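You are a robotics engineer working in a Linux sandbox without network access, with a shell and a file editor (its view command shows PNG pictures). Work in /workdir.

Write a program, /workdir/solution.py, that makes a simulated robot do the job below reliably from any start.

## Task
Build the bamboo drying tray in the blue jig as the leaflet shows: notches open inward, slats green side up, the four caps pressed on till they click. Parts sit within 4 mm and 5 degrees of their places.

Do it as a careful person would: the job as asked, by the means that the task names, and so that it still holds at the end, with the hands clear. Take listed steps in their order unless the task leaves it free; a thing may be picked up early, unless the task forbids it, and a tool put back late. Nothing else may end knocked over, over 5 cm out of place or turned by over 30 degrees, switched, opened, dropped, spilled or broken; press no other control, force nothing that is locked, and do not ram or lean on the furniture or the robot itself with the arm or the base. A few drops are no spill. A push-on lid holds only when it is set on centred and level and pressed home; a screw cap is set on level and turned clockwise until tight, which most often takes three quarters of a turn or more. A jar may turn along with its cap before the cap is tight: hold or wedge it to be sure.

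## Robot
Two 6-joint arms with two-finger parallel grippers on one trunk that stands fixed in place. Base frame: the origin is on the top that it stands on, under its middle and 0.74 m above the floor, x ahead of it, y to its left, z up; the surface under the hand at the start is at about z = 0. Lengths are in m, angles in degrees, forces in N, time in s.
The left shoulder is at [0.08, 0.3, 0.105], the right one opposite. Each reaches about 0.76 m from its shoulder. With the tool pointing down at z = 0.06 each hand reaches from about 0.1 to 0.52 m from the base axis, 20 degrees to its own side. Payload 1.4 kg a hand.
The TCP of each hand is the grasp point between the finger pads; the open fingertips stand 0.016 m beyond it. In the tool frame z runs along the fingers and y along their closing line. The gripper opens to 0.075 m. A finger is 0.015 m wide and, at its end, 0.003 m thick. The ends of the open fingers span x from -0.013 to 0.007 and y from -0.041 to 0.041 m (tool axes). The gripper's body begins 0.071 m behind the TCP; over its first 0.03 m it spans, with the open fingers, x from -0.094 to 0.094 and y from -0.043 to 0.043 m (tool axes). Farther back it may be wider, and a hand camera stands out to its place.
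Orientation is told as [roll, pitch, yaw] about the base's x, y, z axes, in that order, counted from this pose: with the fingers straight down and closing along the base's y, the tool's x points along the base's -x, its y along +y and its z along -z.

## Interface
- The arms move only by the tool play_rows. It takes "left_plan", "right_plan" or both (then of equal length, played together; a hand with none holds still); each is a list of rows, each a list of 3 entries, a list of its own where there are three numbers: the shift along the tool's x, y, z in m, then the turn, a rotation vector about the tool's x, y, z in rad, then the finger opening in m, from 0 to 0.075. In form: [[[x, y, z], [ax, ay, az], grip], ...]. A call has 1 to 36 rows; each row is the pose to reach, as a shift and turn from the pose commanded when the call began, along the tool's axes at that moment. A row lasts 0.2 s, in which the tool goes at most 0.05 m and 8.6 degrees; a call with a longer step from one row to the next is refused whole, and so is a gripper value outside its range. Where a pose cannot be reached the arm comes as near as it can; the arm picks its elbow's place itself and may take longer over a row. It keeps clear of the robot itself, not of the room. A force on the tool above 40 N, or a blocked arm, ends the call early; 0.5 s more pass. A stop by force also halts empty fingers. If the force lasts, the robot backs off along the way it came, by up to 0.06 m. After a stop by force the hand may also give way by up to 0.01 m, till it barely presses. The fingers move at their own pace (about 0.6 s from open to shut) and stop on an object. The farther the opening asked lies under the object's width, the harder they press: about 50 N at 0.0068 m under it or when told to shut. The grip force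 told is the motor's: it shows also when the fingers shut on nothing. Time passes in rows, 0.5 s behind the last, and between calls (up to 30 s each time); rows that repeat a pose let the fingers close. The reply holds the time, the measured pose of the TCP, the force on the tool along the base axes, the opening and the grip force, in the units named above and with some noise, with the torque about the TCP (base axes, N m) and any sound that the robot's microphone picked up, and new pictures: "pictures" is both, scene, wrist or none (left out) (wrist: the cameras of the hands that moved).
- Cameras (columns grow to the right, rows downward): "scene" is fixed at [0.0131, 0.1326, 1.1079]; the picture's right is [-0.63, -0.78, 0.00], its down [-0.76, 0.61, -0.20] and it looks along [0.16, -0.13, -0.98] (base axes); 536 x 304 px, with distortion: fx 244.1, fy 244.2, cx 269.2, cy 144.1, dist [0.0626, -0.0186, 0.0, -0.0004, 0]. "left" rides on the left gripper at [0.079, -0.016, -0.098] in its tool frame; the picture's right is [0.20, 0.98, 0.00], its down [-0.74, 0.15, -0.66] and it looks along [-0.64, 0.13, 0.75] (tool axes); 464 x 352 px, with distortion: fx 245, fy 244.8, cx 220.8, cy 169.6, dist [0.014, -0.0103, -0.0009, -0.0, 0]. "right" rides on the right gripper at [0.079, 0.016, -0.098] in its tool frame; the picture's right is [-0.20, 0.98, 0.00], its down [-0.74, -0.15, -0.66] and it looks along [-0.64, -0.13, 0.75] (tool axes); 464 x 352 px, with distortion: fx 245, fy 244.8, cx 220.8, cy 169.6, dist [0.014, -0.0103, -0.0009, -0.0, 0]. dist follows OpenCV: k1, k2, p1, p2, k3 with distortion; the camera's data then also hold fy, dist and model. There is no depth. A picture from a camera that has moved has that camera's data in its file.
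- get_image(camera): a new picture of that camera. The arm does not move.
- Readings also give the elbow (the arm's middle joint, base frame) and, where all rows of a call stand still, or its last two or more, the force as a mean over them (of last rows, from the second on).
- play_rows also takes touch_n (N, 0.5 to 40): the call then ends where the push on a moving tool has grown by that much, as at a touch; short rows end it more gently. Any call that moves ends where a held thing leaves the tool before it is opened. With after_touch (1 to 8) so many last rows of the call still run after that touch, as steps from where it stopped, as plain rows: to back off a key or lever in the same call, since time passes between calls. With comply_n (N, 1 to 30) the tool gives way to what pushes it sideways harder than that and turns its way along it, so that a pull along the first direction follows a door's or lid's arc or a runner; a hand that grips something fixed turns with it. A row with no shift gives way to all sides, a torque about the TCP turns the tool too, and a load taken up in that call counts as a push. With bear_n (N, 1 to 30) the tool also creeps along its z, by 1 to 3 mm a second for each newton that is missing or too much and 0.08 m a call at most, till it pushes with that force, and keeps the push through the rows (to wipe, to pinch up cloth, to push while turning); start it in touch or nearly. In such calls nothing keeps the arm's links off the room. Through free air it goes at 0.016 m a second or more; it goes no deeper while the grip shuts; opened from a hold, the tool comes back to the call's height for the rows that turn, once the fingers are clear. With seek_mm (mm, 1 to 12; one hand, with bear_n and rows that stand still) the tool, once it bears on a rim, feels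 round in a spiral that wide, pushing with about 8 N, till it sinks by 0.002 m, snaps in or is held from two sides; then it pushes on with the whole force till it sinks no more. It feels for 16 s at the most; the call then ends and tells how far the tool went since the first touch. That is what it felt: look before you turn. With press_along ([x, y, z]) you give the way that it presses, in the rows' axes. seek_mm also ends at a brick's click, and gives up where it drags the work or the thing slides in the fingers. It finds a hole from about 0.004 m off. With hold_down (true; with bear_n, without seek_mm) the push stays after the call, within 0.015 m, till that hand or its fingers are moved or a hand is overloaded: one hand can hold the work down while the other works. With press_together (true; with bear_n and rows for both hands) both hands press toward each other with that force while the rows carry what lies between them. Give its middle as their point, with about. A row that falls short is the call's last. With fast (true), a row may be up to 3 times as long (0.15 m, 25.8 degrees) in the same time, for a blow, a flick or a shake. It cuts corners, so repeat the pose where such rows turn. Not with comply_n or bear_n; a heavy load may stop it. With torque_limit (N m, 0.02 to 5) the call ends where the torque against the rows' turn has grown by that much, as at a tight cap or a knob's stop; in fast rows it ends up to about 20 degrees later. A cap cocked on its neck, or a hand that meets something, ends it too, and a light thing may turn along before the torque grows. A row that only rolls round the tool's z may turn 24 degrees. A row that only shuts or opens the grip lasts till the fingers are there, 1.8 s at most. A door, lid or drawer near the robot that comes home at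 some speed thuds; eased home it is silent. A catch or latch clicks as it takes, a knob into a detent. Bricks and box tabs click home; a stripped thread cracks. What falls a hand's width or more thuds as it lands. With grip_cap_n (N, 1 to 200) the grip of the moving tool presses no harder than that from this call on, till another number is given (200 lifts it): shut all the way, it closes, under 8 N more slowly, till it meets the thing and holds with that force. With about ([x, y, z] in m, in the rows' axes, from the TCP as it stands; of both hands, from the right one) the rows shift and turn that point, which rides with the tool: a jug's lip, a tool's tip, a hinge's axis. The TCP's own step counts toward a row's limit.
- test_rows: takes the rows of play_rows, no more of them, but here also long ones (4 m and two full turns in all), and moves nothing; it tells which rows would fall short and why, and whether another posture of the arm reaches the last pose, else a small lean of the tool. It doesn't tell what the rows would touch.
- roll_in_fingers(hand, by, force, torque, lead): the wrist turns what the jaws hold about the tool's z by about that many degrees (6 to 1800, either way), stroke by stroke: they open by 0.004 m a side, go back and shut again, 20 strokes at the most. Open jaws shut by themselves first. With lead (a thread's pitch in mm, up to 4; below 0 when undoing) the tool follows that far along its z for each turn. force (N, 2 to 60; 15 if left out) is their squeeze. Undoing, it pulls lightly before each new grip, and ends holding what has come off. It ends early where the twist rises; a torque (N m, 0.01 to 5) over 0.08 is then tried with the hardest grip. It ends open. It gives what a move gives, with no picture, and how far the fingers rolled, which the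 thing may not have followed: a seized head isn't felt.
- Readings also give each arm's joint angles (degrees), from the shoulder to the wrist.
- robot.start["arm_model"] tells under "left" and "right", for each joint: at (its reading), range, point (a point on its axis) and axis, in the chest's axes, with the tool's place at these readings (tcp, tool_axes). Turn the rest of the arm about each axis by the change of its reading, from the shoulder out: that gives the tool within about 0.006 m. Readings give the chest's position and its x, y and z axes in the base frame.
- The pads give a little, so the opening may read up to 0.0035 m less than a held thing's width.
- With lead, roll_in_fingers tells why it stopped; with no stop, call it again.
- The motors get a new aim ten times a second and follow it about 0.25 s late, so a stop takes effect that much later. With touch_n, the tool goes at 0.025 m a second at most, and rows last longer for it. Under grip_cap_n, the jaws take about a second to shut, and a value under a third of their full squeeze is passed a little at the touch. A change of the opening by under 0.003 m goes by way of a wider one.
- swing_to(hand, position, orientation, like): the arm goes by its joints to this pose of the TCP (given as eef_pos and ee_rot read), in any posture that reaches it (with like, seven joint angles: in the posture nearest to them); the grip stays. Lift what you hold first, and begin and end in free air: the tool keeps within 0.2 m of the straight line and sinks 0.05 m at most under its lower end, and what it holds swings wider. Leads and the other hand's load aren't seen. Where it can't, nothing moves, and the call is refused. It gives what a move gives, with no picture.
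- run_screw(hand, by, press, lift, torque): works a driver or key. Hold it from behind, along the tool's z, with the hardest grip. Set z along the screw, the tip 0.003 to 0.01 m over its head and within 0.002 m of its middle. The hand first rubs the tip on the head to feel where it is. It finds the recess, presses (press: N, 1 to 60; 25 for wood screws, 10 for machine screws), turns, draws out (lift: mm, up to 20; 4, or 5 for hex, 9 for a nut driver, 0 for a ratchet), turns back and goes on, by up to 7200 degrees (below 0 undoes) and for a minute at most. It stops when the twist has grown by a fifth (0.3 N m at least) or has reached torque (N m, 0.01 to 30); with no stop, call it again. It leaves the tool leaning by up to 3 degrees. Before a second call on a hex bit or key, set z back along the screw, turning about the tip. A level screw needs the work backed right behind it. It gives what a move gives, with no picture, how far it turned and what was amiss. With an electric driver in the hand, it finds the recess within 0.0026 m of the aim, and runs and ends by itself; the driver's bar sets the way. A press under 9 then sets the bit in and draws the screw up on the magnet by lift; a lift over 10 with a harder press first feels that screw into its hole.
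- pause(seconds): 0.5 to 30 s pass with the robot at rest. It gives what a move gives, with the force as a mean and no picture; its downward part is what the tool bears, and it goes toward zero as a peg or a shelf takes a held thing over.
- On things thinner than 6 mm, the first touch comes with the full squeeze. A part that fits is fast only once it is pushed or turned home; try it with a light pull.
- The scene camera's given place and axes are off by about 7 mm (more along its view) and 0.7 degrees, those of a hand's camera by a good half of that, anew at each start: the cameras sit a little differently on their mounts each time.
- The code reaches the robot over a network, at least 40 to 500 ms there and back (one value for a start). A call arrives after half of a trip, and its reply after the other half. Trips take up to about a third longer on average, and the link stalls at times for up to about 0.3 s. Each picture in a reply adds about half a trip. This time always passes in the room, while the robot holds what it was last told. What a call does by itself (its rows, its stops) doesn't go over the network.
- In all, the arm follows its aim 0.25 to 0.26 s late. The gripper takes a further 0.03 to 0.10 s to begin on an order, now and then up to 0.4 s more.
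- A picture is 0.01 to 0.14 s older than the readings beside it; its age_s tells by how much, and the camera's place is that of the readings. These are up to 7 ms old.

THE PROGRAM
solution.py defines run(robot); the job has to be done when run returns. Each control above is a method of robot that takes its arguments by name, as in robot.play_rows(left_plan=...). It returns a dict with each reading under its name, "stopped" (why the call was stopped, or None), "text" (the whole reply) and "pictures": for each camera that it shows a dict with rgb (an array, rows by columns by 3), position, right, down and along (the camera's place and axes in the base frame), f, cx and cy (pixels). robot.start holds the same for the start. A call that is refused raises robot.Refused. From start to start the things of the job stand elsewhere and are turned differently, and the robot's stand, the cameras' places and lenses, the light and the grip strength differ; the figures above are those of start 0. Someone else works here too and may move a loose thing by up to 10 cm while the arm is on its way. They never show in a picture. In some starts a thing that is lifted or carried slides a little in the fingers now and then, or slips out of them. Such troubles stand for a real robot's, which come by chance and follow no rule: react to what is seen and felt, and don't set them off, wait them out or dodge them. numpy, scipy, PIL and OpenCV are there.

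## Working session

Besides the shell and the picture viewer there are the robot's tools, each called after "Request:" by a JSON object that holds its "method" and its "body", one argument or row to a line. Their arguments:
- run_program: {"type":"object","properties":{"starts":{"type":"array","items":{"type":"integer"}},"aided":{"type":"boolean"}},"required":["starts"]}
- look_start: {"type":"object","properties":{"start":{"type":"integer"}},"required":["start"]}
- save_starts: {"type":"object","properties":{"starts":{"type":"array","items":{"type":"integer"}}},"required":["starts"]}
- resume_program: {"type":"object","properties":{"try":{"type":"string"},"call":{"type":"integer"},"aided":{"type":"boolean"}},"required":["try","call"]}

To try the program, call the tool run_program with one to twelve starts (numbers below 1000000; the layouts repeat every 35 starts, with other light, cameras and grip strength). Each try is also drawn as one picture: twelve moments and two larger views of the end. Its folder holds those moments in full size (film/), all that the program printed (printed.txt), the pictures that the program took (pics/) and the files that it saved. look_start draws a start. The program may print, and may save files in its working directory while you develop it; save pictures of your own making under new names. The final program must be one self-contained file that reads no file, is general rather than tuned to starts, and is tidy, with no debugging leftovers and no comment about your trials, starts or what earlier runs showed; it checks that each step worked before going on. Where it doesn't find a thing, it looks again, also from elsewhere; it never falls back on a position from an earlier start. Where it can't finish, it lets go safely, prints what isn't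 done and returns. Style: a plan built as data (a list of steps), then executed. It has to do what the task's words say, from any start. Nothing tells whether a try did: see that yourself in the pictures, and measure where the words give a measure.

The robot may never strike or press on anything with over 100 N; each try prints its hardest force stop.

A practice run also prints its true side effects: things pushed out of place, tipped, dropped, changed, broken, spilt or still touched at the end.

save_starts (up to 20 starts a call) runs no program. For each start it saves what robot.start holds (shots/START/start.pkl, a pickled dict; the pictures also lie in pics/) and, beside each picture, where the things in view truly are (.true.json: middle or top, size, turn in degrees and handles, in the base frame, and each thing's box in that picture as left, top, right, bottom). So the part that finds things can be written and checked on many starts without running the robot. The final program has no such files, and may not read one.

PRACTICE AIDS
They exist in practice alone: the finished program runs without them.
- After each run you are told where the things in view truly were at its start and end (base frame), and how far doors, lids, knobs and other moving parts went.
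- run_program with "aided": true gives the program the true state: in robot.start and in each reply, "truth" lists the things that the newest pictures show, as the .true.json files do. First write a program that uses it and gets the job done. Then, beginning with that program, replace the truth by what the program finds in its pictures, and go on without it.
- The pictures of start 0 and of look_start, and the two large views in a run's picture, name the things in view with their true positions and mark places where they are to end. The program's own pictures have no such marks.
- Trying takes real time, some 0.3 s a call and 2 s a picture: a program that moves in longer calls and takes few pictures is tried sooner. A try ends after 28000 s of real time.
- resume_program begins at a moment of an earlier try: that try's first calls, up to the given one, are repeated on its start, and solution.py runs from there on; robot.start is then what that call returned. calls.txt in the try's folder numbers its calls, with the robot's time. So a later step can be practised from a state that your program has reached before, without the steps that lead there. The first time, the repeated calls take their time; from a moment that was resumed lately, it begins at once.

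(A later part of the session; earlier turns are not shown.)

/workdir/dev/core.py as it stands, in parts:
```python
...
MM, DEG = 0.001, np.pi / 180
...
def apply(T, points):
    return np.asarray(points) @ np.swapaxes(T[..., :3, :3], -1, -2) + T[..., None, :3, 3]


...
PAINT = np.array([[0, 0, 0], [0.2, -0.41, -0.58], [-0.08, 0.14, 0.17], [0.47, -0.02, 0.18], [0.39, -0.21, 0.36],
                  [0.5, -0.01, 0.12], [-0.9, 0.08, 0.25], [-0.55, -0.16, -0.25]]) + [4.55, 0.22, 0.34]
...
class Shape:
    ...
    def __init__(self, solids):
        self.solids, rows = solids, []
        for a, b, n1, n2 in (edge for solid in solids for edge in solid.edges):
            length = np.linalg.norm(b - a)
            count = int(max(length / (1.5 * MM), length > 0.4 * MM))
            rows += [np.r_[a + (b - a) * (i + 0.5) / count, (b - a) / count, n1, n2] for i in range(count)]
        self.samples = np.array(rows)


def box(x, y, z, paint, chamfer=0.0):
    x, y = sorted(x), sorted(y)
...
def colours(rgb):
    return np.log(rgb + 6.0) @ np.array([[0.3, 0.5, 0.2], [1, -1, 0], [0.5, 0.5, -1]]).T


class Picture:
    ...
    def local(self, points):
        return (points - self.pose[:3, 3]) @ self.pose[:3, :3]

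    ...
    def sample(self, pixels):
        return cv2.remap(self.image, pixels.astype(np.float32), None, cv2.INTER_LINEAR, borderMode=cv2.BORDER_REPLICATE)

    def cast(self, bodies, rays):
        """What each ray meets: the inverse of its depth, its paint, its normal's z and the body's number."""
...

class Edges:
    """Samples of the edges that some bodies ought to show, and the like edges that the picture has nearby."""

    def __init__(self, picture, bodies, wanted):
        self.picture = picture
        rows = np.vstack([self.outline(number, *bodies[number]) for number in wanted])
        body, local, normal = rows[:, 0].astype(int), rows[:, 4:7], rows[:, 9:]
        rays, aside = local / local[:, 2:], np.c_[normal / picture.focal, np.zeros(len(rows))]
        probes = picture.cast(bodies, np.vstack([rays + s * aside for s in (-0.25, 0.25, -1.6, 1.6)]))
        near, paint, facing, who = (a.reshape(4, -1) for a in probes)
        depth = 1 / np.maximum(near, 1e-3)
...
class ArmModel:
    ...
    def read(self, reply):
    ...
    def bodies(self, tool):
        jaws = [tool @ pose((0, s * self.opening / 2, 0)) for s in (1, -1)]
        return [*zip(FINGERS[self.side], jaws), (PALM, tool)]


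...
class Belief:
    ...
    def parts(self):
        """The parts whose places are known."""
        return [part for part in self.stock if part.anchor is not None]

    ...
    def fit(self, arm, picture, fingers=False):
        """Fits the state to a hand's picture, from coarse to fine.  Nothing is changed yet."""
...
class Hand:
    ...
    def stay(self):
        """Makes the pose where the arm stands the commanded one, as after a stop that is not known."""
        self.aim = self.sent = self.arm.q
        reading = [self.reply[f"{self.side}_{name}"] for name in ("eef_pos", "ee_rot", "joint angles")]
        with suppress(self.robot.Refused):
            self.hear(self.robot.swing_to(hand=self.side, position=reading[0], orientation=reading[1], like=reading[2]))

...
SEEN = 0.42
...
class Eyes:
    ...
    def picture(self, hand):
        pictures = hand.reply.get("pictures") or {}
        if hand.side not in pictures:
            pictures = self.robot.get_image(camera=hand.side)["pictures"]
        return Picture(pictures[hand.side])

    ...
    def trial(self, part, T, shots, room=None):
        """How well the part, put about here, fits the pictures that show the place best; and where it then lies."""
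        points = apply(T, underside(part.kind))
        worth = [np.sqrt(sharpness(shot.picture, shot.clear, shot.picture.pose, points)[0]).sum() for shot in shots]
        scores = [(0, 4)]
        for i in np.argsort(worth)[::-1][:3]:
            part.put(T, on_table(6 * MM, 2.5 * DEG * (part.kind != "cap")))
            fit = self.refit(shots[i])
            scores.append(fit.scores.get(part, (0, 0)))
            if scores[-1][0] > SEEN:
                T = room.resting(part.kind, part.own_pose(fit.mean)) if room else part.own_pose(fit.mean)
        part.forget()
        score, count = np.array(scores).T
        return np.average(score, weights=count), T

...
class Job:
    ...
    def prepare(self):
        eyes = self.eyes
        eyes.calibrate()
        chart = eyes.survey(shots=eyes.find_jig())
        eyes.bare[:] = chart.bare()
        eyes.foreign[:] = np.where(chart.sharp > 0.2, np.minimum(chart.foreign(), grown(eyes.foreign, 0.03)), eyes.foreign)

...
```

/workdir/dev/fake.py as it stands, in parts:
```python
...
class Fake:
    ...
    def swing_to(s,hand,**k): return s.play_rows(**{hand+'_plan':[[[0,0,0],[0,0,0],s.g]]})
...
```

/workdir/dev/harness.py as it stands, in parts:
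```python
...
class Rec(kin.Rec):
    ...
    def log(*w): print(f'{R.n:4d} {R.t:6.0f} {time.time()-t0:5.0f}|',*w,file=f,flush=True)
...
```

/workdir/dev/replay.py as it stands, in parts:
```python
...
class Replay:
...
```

```bash
cd /workdir; grep -n -A14 'drag \[' tmp/f22.txt | grep -e trial | cut -c1-100; python3 - <<'E'
def sub(fn,a,b):
    s=open(fn).read();assert s.count(a)==1,(fn,a,s.count(a));open(fn,'w').write(s.replace(a,b))
sub('src/c_picture.py','''

class Edges:''','''
    def shows(self, bodies, number):
        """Where this body would change the picture's colour: the share that does have its colour."""
        shape, T = bodies[number]
        pixels = self.pixels(self.local(apply(T, shape.inside)))
        pixels = pixels[((pixels > 0) & (pixels < self.size - 1)).all(1)]
        if not len(pixels):
            return 0.0
        rays, seen = self.rays(pixels), colours(self.sample(pixels[None])[0]) - self.tint
        new, old = (PAINT[self.cast(some, rays)[1], 1:] for some in (bodies, bodies[:number] + bodies[number + 1:]))
        changed = np.linalg.norm(new - old, axis=1) > 0.12
        agrees = np.linalg.norm(seen[:, 1:] - new, axis=1) < np.linalg.norm(seen[:, 1:] - old, axis=1)
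        return (agrees & changed).sum() / (changed.sum() + 10)


class Edges:''')
sub('src/b_shapes.py','''        self.samples = np.array(rows)
''','''        self.samples = np.array(rows)
        low, high = solids[0].corners.min(0) + [MM, MM, 0], solids[0].corners.max(0) - [MM, MM, 0]
        self.inside = np.random.default_rng(0).uniform([*low[:2], high[2]], high, (400, 3))
''')
sub('src/h_eyes.py','''            scores.append(fit.scores.get(part, (0, 0)))
            if scores[-1][0] > SEEN:
''','''            score, count = fit.scores.get(part, (0, 0))
            if count:
                score *= min(shots[i].picture.shows(shots[i].picture.bodies, self.belief.parts.index(part)) / 0.7, 1)
            scores.append((score, count))
            if score > SEEN:
''')
E
python3 dev/make.py; cd dev; cat > t5.py <<'E'
"""replay the survey of real runs with the present code"""
from replay import *
import core
for run in sys.argv[1:]:
    R=Replay(run);out=[];core.log=lambda *w:out.append(w) if 'trial' in w[0] else None
    j=core.Job(R)
    try: j.prepare()
    except (End,AssertionError) as e: print('end',R.n)
    print(run,' '.join('%s%.2f%s'%(w[1][:2],w[2],'*' if w[4] and w[5] and w[2]>core.SEEN else '') for w in out))
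E
(python3 fake.py 22 > ../tmp/f22.txt 2>&1 & python3 t5.py 010_start0 010_start2 010_start4 009_start20; wait); grep -A14 'drag \[' ../tmp/f22.txt | grep -e trial -e 'the slat' | cut -c1-100|head -30; grep trial ../runs/010_start2/printed.txt | awk '{printf "%s%s ",substr($2,1,2),$3}'
```

```text
378-  trial slat 0.94 [ 0.111  0.065 -0.   ] True True
379-  trial slat 0.94 [0.111 0.065 0.   ] False False
380-  trial slat 0.86 [ 0.001 -0.044  0.044] True False
381-  trial slat 0.82 [ 0.001 -0.021  0.046] True False
382-  trial slat 0.82 [0.01  0.01  0.044] True False
383-  trial slat 0.32 [ 0.011 -0.154  0.012] True False
384-  trial slat 0.27 [-0.043 -0.071  0.039] True False
385-  trial slat 0.27 [0.074 0.053 0.046] True False
386-  trial slat 0.27 [-0.03  -0.132  0.04 ] True False
387-  trial slat 0.26 [0.04  0.    0.046] True False
388-  trial slat 0.17 [ 0.008 -0.126  0.041] True False
389-  trial slat 0.1 [ 0.141  0.065 -0.   ] True False
390-  trial slat 0.1 [-0.04  -0.168  0.013] True False
397-  trial slat 0.9 [-0.003 -0.012  0.044] True True
398-  trial slat 0.89 [-0.003 -0.04   0.044] True False
399-  trial slat 0.88 [0.111 0.065 0.   ] True False
400-  trial slat 0.88 [ 0.111  0.065 -0.   ] True False
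401-  trial slat 0.83 [ 0.013 -0.15   0.024] True False
402-  trial slat 0.76 [0.111 0.089 0.   ] True False
403-  trial slat 0.5 [0.03  0.007 0.035] False False
404-  trial slat 0.3 [-0.044 -0.193  0.   ] True False
405-  trial slat 0.22 [ 0.078 -0.022  0.046] True False
406-  trial slat 0.18 [-0.022 -0.16   0.018] True False
407-  trial slat 0.17 [0.086 0.07  0.043] True False
408-  trial slat 0.12 [ 0.03  -0.178  0.   ] True False
409-  trial slat 0.11 [ 0.141  0.065 -0.   ] True False
410-  trial slat 0.09 [-0.024 -0.146  0.024] True False
end 25
010_start0 
end 15
010_start2 
end 21
010_start4 
end 2
009_start20 
  trial slat 0.94 [ 0.111  0.065 -0.   ] True True
  trial slat 0.94 [0.111 0.065 0.   ] False False
  trial slat 0.07 [ 0.    -0.04   0.044] True False
  trial slat 0.07 [0.002 0.014 0.044] True False
  trial slat 0.05 [0.074 0.052 0.046] True False
  trial slat 0.04 [0.04  0.    0.046] True False
  trial slat 0.03 [ 0.002 -0.016  0.045] True False
  trial slat 0.02 [-0.028 -0.142  0.026] True False
  trial slat 0.0 [ 0.141  0.065 -0.   ] True False
  trial slat 0.0 [ 0.014 -0.154  0.012] True False
  trial slat 0.0 [-0.04  -0.168  0.013] True False
  trial slat 0.0 [ 0.008 -0.126  0.041] True False
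  trial slat 0.0 [-0.042 -0.07   0.038] True False
the slat at x = +0.000, y = +0.108 of the jig: left cost 1.6 tilt 20 at 0.061 swing 0 opening 0.000 
  trial slat 0.88 [0.111 0.065 0.   ] True True
  trial slat 0.88 [ 0.111  0.065 -0.   ] False False
  trial slat 0.76 [0.111 0.089 0.   ] False False
  trial slat 0.07 [0.086 0.07  0.043] True False
  trial slat 0.03 [ 0.078 -0.022  0.046] True False
  trial slat 0.03 [-0.044 -0.194  0.   ] True False
  trial slat 0.03 [ 0.004 -0.04   0.044] True False
  trial slat 0.01 [ 0.    -0.012  0.044] True False
  trial slat 0.01 [0.028 0.014 0.046] True False
  trial slat 0.0 [ 0.141  0.065 -0.   ] True False
  trial slat 0.0 [ 0.03  -0.178  0.   ] True False
  trial slat 0.0 [-0.098 -0.096  0.017] True False
  trial slat 0.0 [ 0.014 -0.152  0.015] True False
  trial slat 0.0 [-0.024 -0.146  0.024] True False
  trial slat 0.76 [0.111 0.065 0.   ] True True
  trial slat 0.76 [0.111 0.065 0.   ] False False
sl0.89 ba0.88 sl0.88 sl0.87 sl0.87 sl0.84 st0.83 sl0.82 sl0.82 ba0.82 sl0.8 sl0.79 st0.79 ra0.68 ra0.62 ra0.57 ra0.55 st0.53 ba0.5 ba0.49 st0.47 ba0.36 st0.33 st0.28 ba0.22 ca0.77 ca0.76 ca0.75 ca0.69 ca0.67 ca0.37 ca0.33 ca0.24 
```

```bash
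cd /workdir
(nohup sh -c 'for i in $(seq 60); do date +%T; top -b -n1 | head -14 | tail -8; free -m | sed -n 2p; sleep 60; done' > tmp/top.txt 2>&1 &)
```

```text
(no output)
```

Request:
{"method": "run_program", "body": {
  "starts": [2,20,11,7],
  "aided": true
}}

```text
start 2: the program ran to its end; ended at 2142 s after 348 calls; force stops 0; side effects: none; picture: runs/012_start2/film.png
truly, at the start (base frame, m): pinned foot batten middle [0.439, 0.184, 0.028], turned 11.0 degrees; notched rail middle [0.283, -0.199, 0.009], turned -1.0 degrees; brown cover strip middle [0.39, -0.311, 0.005], turned -2.0 degrees; pinned foot batten middle [0.498, 0.033, 0.028], turned 1.0 degrees; notched rail middle [0.384, -0.263, 0.009], turned 1.0 degrees; brown cover strip middle [0.376, -0.357, 0.005], turned 0.0 degrees; green bamboo slat middle [0.239, 0.287, 0.005], turned -6.0 degrees; green bamboo slat middle [0.279, 0.263, 0.005], turned 0.0 degrees; green bamboo slat middle [0.327, 0.289, 0.005], turned 5.0 degrees; green bamboo slat middle [0.371, 0.303, 0.005], turned -1.0 degrees; green bamboo slat middle [0.137, 0.184, 0.005], turned 174.0 degrees; green bamboo slat middle [0.548, 0.086, 0.005], turned -3.0 degrees; green bamboo slat middle [0.5, 0.285, 0.005], turned 0.0 degrees; green bamboo slat middle [0.542, 0.269, 0.005], turned 2.0 degrees; green bamboo slat middle [0.598, 0.334, 0.005], turned -180.0 degrees; bamboo pin cap middle [0.571, -0.088, 0.01], turned 10.0 degrees
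truly, at the end (base frame, m): pinned foot batten middle [0.331, -0.137, 0.04], turned 90.0 degrees; notched rail middle [0.49, -0.117, 0.011], turned -92.0 degrees; brown cover strip middle [0.39, -0.311, 0.005], turned -2.0 degrees; pinned foot batten middle [0.33, 0.126, 0.04], turned 90.0 degrees; notched rail middle [0.403, -0.006, 0.035], turned 90.0 degrees; brown cover strip middle [0.376, -0.357, 0.005], turned 0.0 degrees; green bamboo slat middle [0.239, 0.287, 0.005], turned -6.0 degrees; green bamboo slat middle [0.279, 0.263, 0.005], turned 0.0 degrees; green bamboo slat middle [0.327, 0.289, 0.005], turned 5.0 degrees; green bamboo slat middle [0.371, 0.303, 0.005], turned -1.0 degrees; green bamboo slat middle [0.137, 0.184, 0.005], turned 174.0 degrees; green bamboo slat middle [0.548, 0.086, 0.005], turned -3.0 degrees; green bamboo slat middle [0.5, 0.285, 0.005], turned 0.0 degrees; green bamboo slat middle [0.542, 0.269, 0.005], turned 2.0 degrees; green bamboo slat middle [0.598, 0.334, 0.005], turned -180.0 degrees; bamboo pin cap middle [0.571, -0.088, 0.01], turned 10.0 degrees
Not done: the rail at x = -0.072, y = +0.000 of the jig
END calls 348 sim 2141.8 real 2542 cpu 536

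start 20: the program ran to its end; ended at 3052 s after 643 calls; force stops 0; side effects: none; picture: runs/012_start20/film.png
truly, at the start (base frame, m): pinned foot batten middle [0.485, -0.173, 0.028], turned 2.0 degrees; notched rail middle [0.376, -0.401, 0.009], turned 0.0 degrees; brown cover strip middle [0.578, -0.552, 0.005], turned -79.0 degrees; pinned foot batten middle [0.547, -0.124, 0.028], turned -1.0 degrees; notched rail middle [0.348, -0.446, 0.009], turned -2.0 degrees; brown cover strip middle [0.296, -0.511, 0.005], turned 7.0 degrees; green bamboo slat middle [0.141, 0.091, 0.005], turned -131.0 degrees; green bamboo slat middle [0.151, -0.078, 0.005], turned 139.0 degrees; green bamboo slat middle [0.263, 0.067, 0.005], turned 26.0 degrees; green bamboo slat middle [0.368, 0.069, 0.005], turned -11.0 degrees; green bamboo slat middle [0.329, -0.038, 0.005], turned 87.0 degrees; green bamboo slat middle [0.432, 0.066, 0.005], turned -5.0 degrees; green bamboo slat middle [0.596, -0.01, 0.005], turned -8.0 degrees; green bamboo slat middle [0.529, 0.068, 0.005], turned -2.0 degrees; green bamboo slat middle [0.65, 0.092, 0.005], turned -91.0 degrees; bamboo pin cap middle [0.479, -0.008, 0.01], turned 43.0 degrees
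truly, at the end (base frame, m): pinned foot batten middle [0.332, -0.073, 0.04], turned -90.0 degrees; notched rail middle [0.259, -0.205, 0.035], turned -90.0 degrees; brown cover strip middle [0.261, -0.205, 0.051], turned 90.0 degrees; pinned foot batten middle [0.333, -0.337, 0.04], turned -90.0 degrees; notched rail middle [0.405, -0.205, 0.035], turned 90.0 degrees; brown cover strip middle [0.405, -0.205, 0.051], turned 90.0 degrees; green bamboo slat middle [0.333, -0.232, 0.041], turned 90.0 degrees; green bamboo slat middle [0.333, -0.205, 0.041], turned 90.0 degrees; green bamboo slat middle [0.334, -0.313, 0.041], turned -90.0 degrees; green bamboo slat middle [0.334, -0.286, 0.041], turned -90.0 degrees; green bamboo slat middle [0.333, -0.124, 0.041], turned 90.0 degrees; green bamboo slat middle [0.334, -0.259, 0.041], turned -90.0 degrees; green bamboo slat middle [0.333, -0.097, 0.041], turned -90.0 degrees; green bamboo slat middle [0.333, -0.178, 0.041], turned -90.0 degrees; green bamboo slat middle [0.333, -0.151, 0.041], turned -90.0 degrees; bamboo pin cap middle [0.479, -0.008, 0.01], turned 43.0 degrees
Not done: the cap at x = +0.072, y = +0.132 of the jig
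END calls 643 sim 3052.1 real 4213 cpu 430

start 11: the program ran to its end; ended at 3416 s after 665 calls; force stops 0; side effects: none; picture: runs/012_start11/film.png
truly, at the start (base frame, m): pinned foot batten middle [0.487, -0.286, 0.028], turned -7.0 degrees; notched rail middle [0.472, -0.51, 0.009], turned -2.0 degrees; brown cover strip middle [0.377, -0.617, 0.005], turned 0.0 degrees; pinned foot batten middle [0.537, -0.275, 0.028], turned 0.0 degrees; notched rail middle [0.35, -0.561, 0.009], turned 1.0 degrees; brown cover strip middle [0.376, -0.657, 0.005], turned 0.0 degrees; green bamboo slat middle [0.158, -0.298, 0.005], turned 24.0 degrees; green bamboo slat middle [0.11, -0.134, 0.005], turned 72.0 degrees; green bamboo slat middle [0.138, -0.003, 0.005], turned -32.0 degrees; green bamboo slat middle [0.287, 0.011, 0.005], turned -29.0 degrees; green bamboo slat middle [0.373, -0.002, 0.005], turned 7.0 degrees; green bamboo slat middle [0.448, -0.099, 0.005], turned 2.0 degrees; green bamboo slat middle [0.485, -0.047, 0.005], turned 1.0 degrees; green bamboo slat middle [0.551, -0.013, 0.005], turned 1.0 degrees; green bamboo slat middle [0.727, -0.038, 0.005], turned -133.0 degrees; bamboo pin cap middle [0.6, -0.22, 0.01], turned -149.0 degrees
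truly, at the end (base frame, m): pinned foot batten middle [0.333, -0.174, 0.04], turned -90.0 degrees; notched rail middle [0.405, -0.306, 0.035], turned 90.0 degrees; brown cover strip middle [0.377, -0.617, 0.005], turned 0.0 degrees; pinned foot batten middle [0.333, -0.438, 0.04], turned -90.0 degrees; notched rail middle [0.261, -0.306, 0.035], turned -90.0 degrees; brown cover strip middle [0.376, -0.657, 0.005], turned 0.0 degrees; green bamboo slat middle [0.16, -0.305, 0.007], turned -166.0 degrees; green bamboo slat middle [0.334, -0.36, 0.041], turned -90.0 degrees; green bamboo slat middle [0.334, -0.333, 0.041], turned -90.0 degrees; green bamboo slat middle [0.334, -0.414, 0.041], turned -90.0 degrees; green bamboo slat middle [0.334, -0.387, 0.041], turned -90.0 degrees; green bamboo slat middle [0.334, -0.279, 0.041], turned -90.0 degrees; green bamboo slat middle [0.333, -0.306, 0.041], turned -90.0 degrees; green bamboo slat middle [0.333, -0.252, 0.041], turned -90.0 degrees; green bamboo slat middle [0.334, -0.225, 0.041], turned 90.0 degrees; bamboo pin cap middle [0.6, -0.22, 0.01], turned -149.0 degrees
Not done: the slat at x = +0.000, y = +0.108 of the jig
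END calls 665 sim 3415.9 real 4720 cpu 773

start 7: the program ran to its end; ended at 3224 s after 753 calls; force stops 0; side effects: none; picture: runs/012_start7/film.png
truly, at the start (base frame, m): pinned foot batten middle [0.475, -0.083, 0.028], turned -6.0 degrees; notched rail middle [0.307, -0.308, 0.009], turned 3.0 degrees; brown cover strip middle [0.371, -0.407, 0.005], turned 3.0 degrees; pinned foot batten middle [0.54, -0.036, 0.028], turned -6.0 degrees; notched rail middle [0.376, -0.353, 0.009], turned 0.0 degrees; brown cover strip middle [0.376, -0.457, 0.005], turned 0.0 degrees; green bamboo slat middle [0.259, 0.152, 0.005], turned 5.0 degrees; green bamboo slat middle [0.38, 0.153, 0.005], turned -178.0 degrees; green bamboo slat middle [0.297, 0.149, 0.005], turned -1.0 degrees; green bamboo slat middle [0.302, 0.267, 0.005], turned 94.0 degrees; green bamboo slat middle [0.112, 0.102, 0.005], turned -158.0 degrees; green bamboo slat middle [0.422, 0.169, 0.005], turned -6.0 degrees; green bamboo slat middle [0.536, 0.161, 0.005], turned 176.0 degrees; green bamboo slat middle [0.597, -0.052, 0.005], turned -174.0 degrees; green bamboo slat middle [0.632, 0.266, 0.005], turned 150.0 degrees; bamboo pin cap middle [0.588, -0.261, 0.01], turned 86.0 degrees
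truly, at the end (base frame, m): pinned foot batten middle [0.333, 0.028, 0.04], turned -90.0 degrees; notched rail middle [0.26, -0.105, 0.035], turned -90.0 degrees; brown cover strip middle [0.515, -0.042, 0.029], turned 148.0 degrees; pinned foot batten middle [0.333, -0.236, 0.04], turned -90.0 degrees; notched rail middle [0.405, -0.105, 0.035], turned 90.0 degrees; brown cover strip middle [0.261, -0.104, 0.051], turned 90.0 degrees; green bamboo slat middle [0.334, -0.078, 0.041], turned 90.0 degrees; green bamboo slat middle [0.334, -0.132, 0.041], turned 90.0 degrees; green bamboo slat middle [0.334, -0.051, 0.041], turned 90.0 degrees; green bamboo slat middle [0.334, -0.186, 0.041], turned -90.0 degrees; green bamboo slat middle [0.334, -0.159, 0.041], turned 90.0 degrees; green bamboo slat middle [0.334, -0.105, 0.041], turned 90.0 degrees; green bamboo slat middle [0.334, -0.213, 0.041], turned 90.0 degrees; green bamboo slat middle [0.334, 0.003, 0.041], turned -90.0 degrees; green bamboo slat middle [0.333, -0.024, 0.041], turned 90.0 degrees; bamboo pin cap middle [0.542, -0.297, 0.009], turned -157.0 degrees
Not done: the cap at x = +0.072, y = +0.132 of the jig
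END calls 753 sim 3223.4 real 4969 cpu 407
```

```bash
cd /workdir && ls && ls src dev runs && wc -l src/*.py && head -30 tmp/top.txt
```

```text
dev
pics
runs
shots
solution.py
src
start0
tmp
dev:
__pycache__
aik.py
cal1.py
cal2.py
cal3.pkl
cal3.py
cal4.pkl
cal4.py
cal5.py
cal6.py
cal7.pkl
cal7.py
core.py
exp1.py
fake.py
finger.pkl
fr.py
fr2.py
harness.py
kin.py
make.py
mont.py
ov0.py
p1.py
plot.py
q1.py
q2.py
q3.py
rect.py
rect2.py
replay.py
rm.py
shapes.py
show.py
t1.py
t2.py
t3.py
t4.py
t5.py
v1.py
v2.py
v3.py
v4.py
vis.py
wrap.py

runs:
002_start1
004_start1
005_start1
006_start1
006_start13
006_start4
007_start1
007_start4
008_start1
009_start0
009_start20
009_start4
010_start0
010_start2
010_start4
011_start2
011_start4
012_start11
012_start2
012_start20
012_start7

src:
a_geometry.py
b_shapes.py
c_picture.py
d_belief.py
e_chart.py
f_room.py
g_hand.py
h_eyes.py
i_job.py
  136 src/a_geometry.py
  103 src/b_shapes.py
  178 src/c_picture.py
  220 src/d_belief.py
  142 src/e_chart.py
  243 src/f_room.py
  151 src/g_hand.py
  244 src/h_eyes.py
  285 src/i_job.py
 1702 total
02:23:39
  PID USER      PR  NI    VIRT    RES    SHR S  %CPU  %MEM     TIME+ COMMAND
 3963 agent     20   0    8484   5584   3328 R   4.9   0.1   0:00.01 top
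    1 root      10 -10   67792  13372  10096 S   0.0   0.3   0:54.58 process_a+
    2 root      20   0       0      0      0 S   0.0   0.0   0:00.00 kthreadd
    3 root      20   0       0      0      0 S   0.0   0.0   0:00.00 pool_work+
    4 root       0 -20       0      0      0 I   0.0   0.0   0:00.00 kworker/R+
    5 root       0 -20       0      0      0 I   0.0   0.0   0:00.00 kworker/R+
    6 root       0 -20       0      0      0 I   0.0   0.0   0:00.00 kworker/R+
Mem:            3984         348        3313          13         543        3636
02:24:39
  PID USER      PR  NI    VIRT    RES    SHR S  %CPU  %MEM     TIME+ COMMAND
    1 root      10 -10   67792  13372  10096 S   4.9   0.3   0:54.75 process_a+
    2 root      20   0       0      0      0 S   0.0   0.0   0:00.00 kthreadd
    3 root      20   0       0      0      0 S   0.0   0.0   0:00.00 pool_work+
    4 root       0 -20       0      0      0 I   0.0   0.0   0:00.00 kworker/R+
    5 root       0 -20       0      0      0 I   0.0   0.0   0:00.00 kworker/R+
    6 root       0 -20       0      0      0 I   0.0   0.0   0:00.00 kworker/R+
    7 root       0 -20       0      0      0 I   0.0   0.0   0:00.00 kworker/R+
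Mem:            3984         348        3314          13         543        3636
02:25:39
  PID USER      PR  NI    VIRT    RES    SHR S  %CPU  %MEM     TIME+ COMMAND
 4014 agent     20   0  513328 134656  53108 R  93.2   3.3   0:11.15 python3.13
 4008 agent     20   0  521568 143004  53224 S  83.9   3.5   0:11.47 python3.13
 3414 root      20   0       0      0      0 I   4.7   0.0   0:11.97 kdamond.0
 4003 agent     20   0   19348  15644   8768 S   4.7   0.4   0:00.26 python3.13
    1 root      10 -10   73028  17216  10096 S   0.0   0.4   0:55.29 process_a+
    2 root      20   0       0      0      0 S   0.0   0.0   0:00.00 kthreadd
    3 root      20   0       0      0      0 S   0.0   0.0   0:00.00 pool_work+
Mem:            3984         760        2915          13         530        3224
```

```bash
cd /workdir && cat src/i_job.py
```

```text
# ---------------------------------------------------------------- the job

@dataclass
class Step:
    kind: str
    x: float
    y: float

    def __str__(self):
        return f"the {self.kind} at x = {self.x:+.3f}, y = {self.y:+.3f} of the jig"


def make_plan():
    """The leaflet's steps in their order."""
    sides = (1, -1)
    return ([Step("batten", 0, s * PIN_Y) for s in sides]
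            + [Step("rail", s * PIN_X, 0) for s in sides]
            + [Step("slat", 0, k * PITCH) for k in range(-4, 5)]
            + [Step("strip", s * PIN_X, 0) for s in sides]
            + [Step("cap", s * PIN_X, t * PIN_Y) for s in sides for t in sides])


# For each kind: the height of its underside in place, and how far above that it meets what guides it.
LEVEL = {"batten": 0.012, "rail": 0.026, "slat": 0.0362, "strip": 0.046, "cap": 0.0552}
ENTRY = {"batten": 0.0062, "rail": 0.041, "slat": 0.0081, "strip": 0.021, "cap": 0.0118}
SEATED = {"batten": 3.5 * MM, "rail": 2.5 * MM, "slat": 2.5 * MM, "strip": 2.5 * MM, "cap": 2.5 * MM}
IN_HAND = spread(np.array([1.0, 0.3, 0.7]) * MM, np.array([0.4, 0.7, 0.4]) * DEG)
CREEP = spread(np.array([0.3, 0.05, 0.2]) * MM, np.array([0.05, 0.2, 0.05]) * DEG)
SLIDE = spread(np.array([6, 0.3, 4]) * MM, np.array([0.4, 5, 0.4]) * DEG)


def lying(kind, size):
    """The doubt about a part that lies flat, its ends uncertain by about this much."""
    return on_table(size, size / 0.12 * (kind != "cap"))


class Job:
    def __init__(self, robot):
        self.eyes = Eyes(robot)
        self.belief, self.hands, self.in_work = self.eyes.belief, self.eyes.hands, None

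    def placed(self, kind):
        return [part for part in self.belief.parts if part.kind == kind and part.slot]

    def goal(self, step):
        """The pose for this step's part, from where the parts under it truly lie."""
        z = LEVEL[step.kind]
        if step.kind == "batten":
            return flat(step.x, step.y, 0, z)
        if step.kind == "slat":
            rails = sorted(self.placed("rail"), key=lambda rail: rail.slot.x)
            a, b = (apply(rail.pose, [[np.sign(rail.slot.x) * step.y, 0, 0]])[0] for rail in rails)
        else:
            pins = np.vstack([apply(batten.pose, [[-PIN_X, 0, 0], [PIN_X, 0, 0]]) for batten in self.placed("batten")])
            ys = (step.y, step.y) if step.kind == "cap" else (-np.sign(step.x) * PIN_Y, np.sign(step.x) * PIN_Y)
            a, b = (pins[np.linalg.norm(pins[:, :2] - [step.x, y], axis=1).argmin()] for y in ys)
        return flat(*(a + b)[:2] / 2, np.arctan2(b[1] - a[1], b[0] - a[0]), z)

    def nearest_goal(self, step, T):
        goals = self.goal(step) @ likes(step.kind)
        return goals[np.argmax(goals[:, :2, 0] @ T[:2, 0])]

    def miss(self, part, T):
        """How far each end of the part is from where it would be in this pose."""
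        return apply(part.pose, ends(part.kind)) - apply(T, ends(part.kind))

    def choose(self, step):
        """The cheapest move that brings a loose part to this step's place, or nearer to it."""
        loose = [part for part in self.belief.parts if part.kind == step.kind and not part.slot]
        first = [part for part in loose if part is self.in_work or part.pose[2, 3] > 5 * MM]
        planners = sorted((Planner(self.belief, self.eyes.foreign, self.eyes.bare, part) for part in first or loose),
                          key=lambda planner: planner.start.min())[:2]
        if planners[0].start.min() > DRAG_COST and planners[0].drag().cost < DRAG_COST:
            return planners[0].drag()
        return min((planner.move_to(self.goal(step) @ likes(step.kind)) for planner in planners), key=lambda move: move.cost)

    def approach(self, move):
        """Brings the hand close over the part, and makes sure on the way that the part is still there."""
        hand, part, planned = self.eyes.use(move.side), move.part, move.part.pose
        for close in (False, True):
            hand.grip = move.opening if close else max(move.opening, 0.05)
            if close:
                hand.settle(raised(part.pose @ move.tool, SIZE[part.kind][2] + 2 * MM), picture=True)
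            else:
                hand.travel(raised(planned @ move.tool, 0.04), picture=True)
            if not self.eyes.look(hand, part, [lying(part.kind, MM if close else 1.5 * MM), lying(part.kind, 9 * MM)]):
                raise Lost(f"the {part.kind} is not where it was")
            if np.abs(self.miss(part, planned)).max() > 5 * MM:
                raise Trouble(f"the {part.kind} has been moved")
        cover(self.eyes.bare, apply(part.pose, box_corners(part.kind, 0.012)), 1)
        return hand

    def drag(self, move):
        hand, part = self.approach(move), move.part
        for T, pace in ((part.pose, 0.004), (move.target, 0.002)):
            hand.glide(raised(T @ move.tool, -0.012), pace=pace, picture=True)
            log("  drag", np.round(step_to(T @ move.tool, hand.tool) * np.repeat([1 / MM, 1 / DEG], 3), 1))
        hand.glide(raised(hand.tool, 0.03))
        part.failed.clear()
        self.eyes.search(part, [move.target, part.pose])

    def take(self, move):
        hand, part, width = self.approach(move), move.part, SIZE[move.part.kind][1]
        hand.settle(part.pose @ move.tool, pace=0.002, shake=0.55)
        off = step_to(part.pose @ move.tool, hand.tool)
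        log("  at grasp", np.round(off * np.repeat([1 / MM, 1 / DEG], 3), 1))
        if off[2] > 2 * MM:
            hand.settle(raised(part.pose @ move.tool, -off[2]), shake=0.55)
            off = step_to(part.pose @ move.tool, hand.tool)
            log("  at grasp again", np.round(off * np.repeat([1 / MM, 1 / DEG], 3), 1))
        part.failed.append(hand.tool)
        if off[2] > 4.5 * MM:
            raise Trouble(f"the fingers do not get down beside the {part.kind}")
        hand.set_grip(0)
        log("  width", hand.arm.opening)
        if not width - 4 * MM < hand.arm.opening < width + 2 * MM:
            raise Trouble(f"the fingers did not get the {part.kind}")
        part.put(clamped(inverse(hand.tool) @ part.pose, part.kind == "cap"), IN_HAND, hand.arm)
        origin, self.in_work = part.pose, part
        hand.glide(raised(hand.tool, 0.025), picture=True, pace=0.004)
        self.watch(hand)
        part.failed.pop()
        return origin

    def watch(self, hand):
        part = hand.load
        before = part.own_pose()
        if hand.arm.opening < SIZE[part.kind][1] - 5 * MM or not self.eyes.look(hand, part, [CREEP, SLIDE]):
            raise Lost(f"the {part.kind} is no longer seen in the hand")
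        log("   in hand", np.round(step_to(before, part.own_pose()) * np.repeat([1 / MM, 1 / DEG], 3), 1))

    def holding(self, hand, T, height):
        """The tool's pose that holds its load at this height over a pose."""
        return raised(T, height) @ inverse(hand.load.own_pose())

    def lower(self, hand, T, height):
        """Shakes the load down to this height over a pose; tells how high its higher end stays."""
        hand.settle(self.holding(hand, T, height if height > 0 else -2.5 * MM), picture=True, pace=0.0015, shake=0.55)
        self.watch(hand)
        log("  down", round(height / MM), np.round(self.miss(hand.load, T) / MM, 1).tolist())
        return self.miss(hand.load, T)[:, 2].max()

    def lay_down(self, hand, T):
        part = hand.load
        hand.travel(self.holding(hand, T, 0.015), picture=True)
        self.watch(hand)
        self.lower(hand, T, 0)
        self.release(hand)
        part.put(Room(self.belief, self.eyes.foreign, part).resting(part.kind, part.pose), lying(part.kind, MM))
        if not self.eyes.look(hand, part, [lying(part.kind, MM), lying(part.kind, 9 * MM)]):
            raise Lost(f"the {part.kind} is not where it was laid down")

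    def insert(self, hand, step, near):
        """Lines the load up with its place and lets it down, again and again if need be.  True once it is in."""
        part, entry = hand.load, ENTRY[step.kind]
        hand.travel(self.holding(hand, near, entry + 0.015), picture=True)
        self.watch(hand)
        for attempt in range(7):
            for turn_ in range(5):
                hand.settle(self.holding(hand, self.nearest_goal(step, near), entry + 3 * MM), picture=turn_ == 0)
                if turn_ == 0:
                    self.watch(hand)
                miss = self.miss(part, self.nearest_goal(step, near))
                log("  miss", np.round(miss / MM, 1).tolist())
                if np.abs(miss[:, :2]).max() < (0.6 + 0.15 * turn_) * MM:
                    break
            heights = [height for height in (entry - 9 * MM, entry - 0.025) if height > 0] + [0] * (step.kind != "cap")
            if all(self.lower(hand, self.nearest_goal(step, near), height) < height + (5.5 if height else 3.5) * MM for height in heights):
                if step.kind != "cap" or self.press(hand, self.nearest_goal(step, near)):
                    return True
        return False

    def press(self, hand, T):
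        part, hand.heard = hand.load, ""
        if len(self.placed("cap")) % 2:
            for depth in (4, 10, 16, 24, 32, 42, 54):
                stop = hand.play(hand.line(hand.arm.tool_at(hand.aim), self.holding(hand, T, -depth * MM), 0.002))
                log("  press", depth, np.round(self.miss(part, T)[0] / MM, 1), np.round((hand.arm.q - hand.aim) / DEG, 2), hand.reply[hand.side + "_wrist_force"], "click" in hand.heard, stop)
                if "click" in hand.heard or stop:
                    break
            hand.glide(hand.tool)
        else:
            for force in (6, 12, 20, 30):
                hand.play([hand.aim] * 14, bear_n=force, press_along=(-hand.tool[2, :3]).tolist())
                log("  bear", force, np.round(self.miss(part, T)[0] / MM, 1), "click" in hand.heard)
                if "click" in hand.heard:
                    break
        log([line for line in hand.heard.splitlines() if "click" in line or "sound" in line])
        return "click" in hand.heard

    def confirm(self, hand, part, T):
        """Whether the part lies in this pose: at that height it must fit there both from above and from its side."""
        def fits():
            part.put(levelled(part.pose if np.abs(self.miss(part, T)[:, :2]).max() < 2.5 * MM else T, T[2, 3]), lying(part.kind, 1.5 * MM))
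            seen = self.eyes.look(hand, part, enough=0.55)
            log("  result", seen, np.round(self.miss(part, T) / MM, 1).tolist())
            return seen and np.abs(self.miss(part, T)).max() < SEATED[part.kind]

        return fits() and any(self.eyes.shoot(*view) and fits() for view in self.eyes.side_views(hand, part))

    def release(self, hand):
        part = hand.load
        if part:
            part.put(part.pose, lying(part.kind, MM))
        hand.set_grip(max(hand.grip, hand.arm.opening + 8 * MM))
        hand.settle(raised(hand.tool, 0.025), picture=bool(part), pace=0.004, shake=0)
        for other in self.belief.parts[1:]:
            other.loosen(lying(other.kind, 0.2 * MM))

    def attempt(self, step, move):
        hand, part = self.hands[move.side], move.part
        if not move.opening:
            return self.drag(move)
        origin = self.take(move)
        if not move.final:
            return self.lay_down(hand, move.target)
        if not self.insert(hand, step, move.target):
            part.failed.append(origin @ move.tool)
            return self.lay_down(hand, origin)
        self.release(hand)
        T = self.nearest_goal(step, move.target)
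        if not self.confirm(hand, part, T):
            self.eyes.search(part, [T])
        if part.anchor is not None and np.abs(self.miss(part, self.nearest_goal(step, part.pose))).max() < SEATED[part.kind]:
            part.slot, self.in_work = step, None

    def carry_out(self, step):
        for _ in range(10):
            if not any(part.kind == step.kind and not part.slot for part in self.belief.parts):
                self.eyes.survey()
                continue
            move = self.choose(step)
            log(f"{step}: {move.side} cost {move.cost:.1f} tilt {np.degrees(np.arccos(-move.tool[2, 2])):.0f} at {move.tool[0, 3]:.3f} swing {move.swing / DEG:.0f} opening {move.opening:.3f} final {move.final} from {move.part.pose[:3, 3].round(3)}")
            if move.cost >= NEVER:
                return False
            try:
                self.attempt(step, move)
            except Trouble as trouble:
                log("TROUBLE", trouble)
                hand, part = self.hands[move.side], move.part
                lost = isinstance(trouble, Lost) or hand.load
                self.release(hand)
                if lost:
                    self.eyes.search(part, [Room(self.belief, self.eyes.foreign, part).resting(part.kind, part.pose)])
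            if move.part.slot:
                return True
        return False

    def prepare(self):
        eyes = self.eyes
        eyes.calibrate()
        chart = eyes.survey(shots=eyes.find_jig())
        eyes.bare[:] = chart.bare()
        eyes.foreign[:] = np.where(chart.sharp > 0.2, np.minimum(chart.foreign(), grown(eyes.foreign, 0.03)), eyes.foreign)

    def run(self, plan):
        for step in plan:
            if not self.carry_out(step):
                print("Not done:", step)
                break
        for hand in self.hands.values():
            hand.park()


def clamped(T, round_):
    """A part's pose in the tool's frame once the jaws have squared and centred it."""
    across = T[1, :3] * ([1, 1, 0] if round_ else [0, 1, 0])
    across = T[:3, :3] @ across / np.linalg.norm(across)
    axis = np.cross(across, [0, 1, 0])
    T = pose(PAD) @ pose(axes=turn(axis / np.sinc(np.arccos(min(across[1], 1)) / np.pi))) @ pose(-PAD) @ T
    return pose((0, -T[1, 3], 0)) @ T


def log(*words):
    print(*words)


def note(*things):
    pass


def run(robot):
    job = Job(robot)
    job.prepare()
    job.run(make_plan())
```

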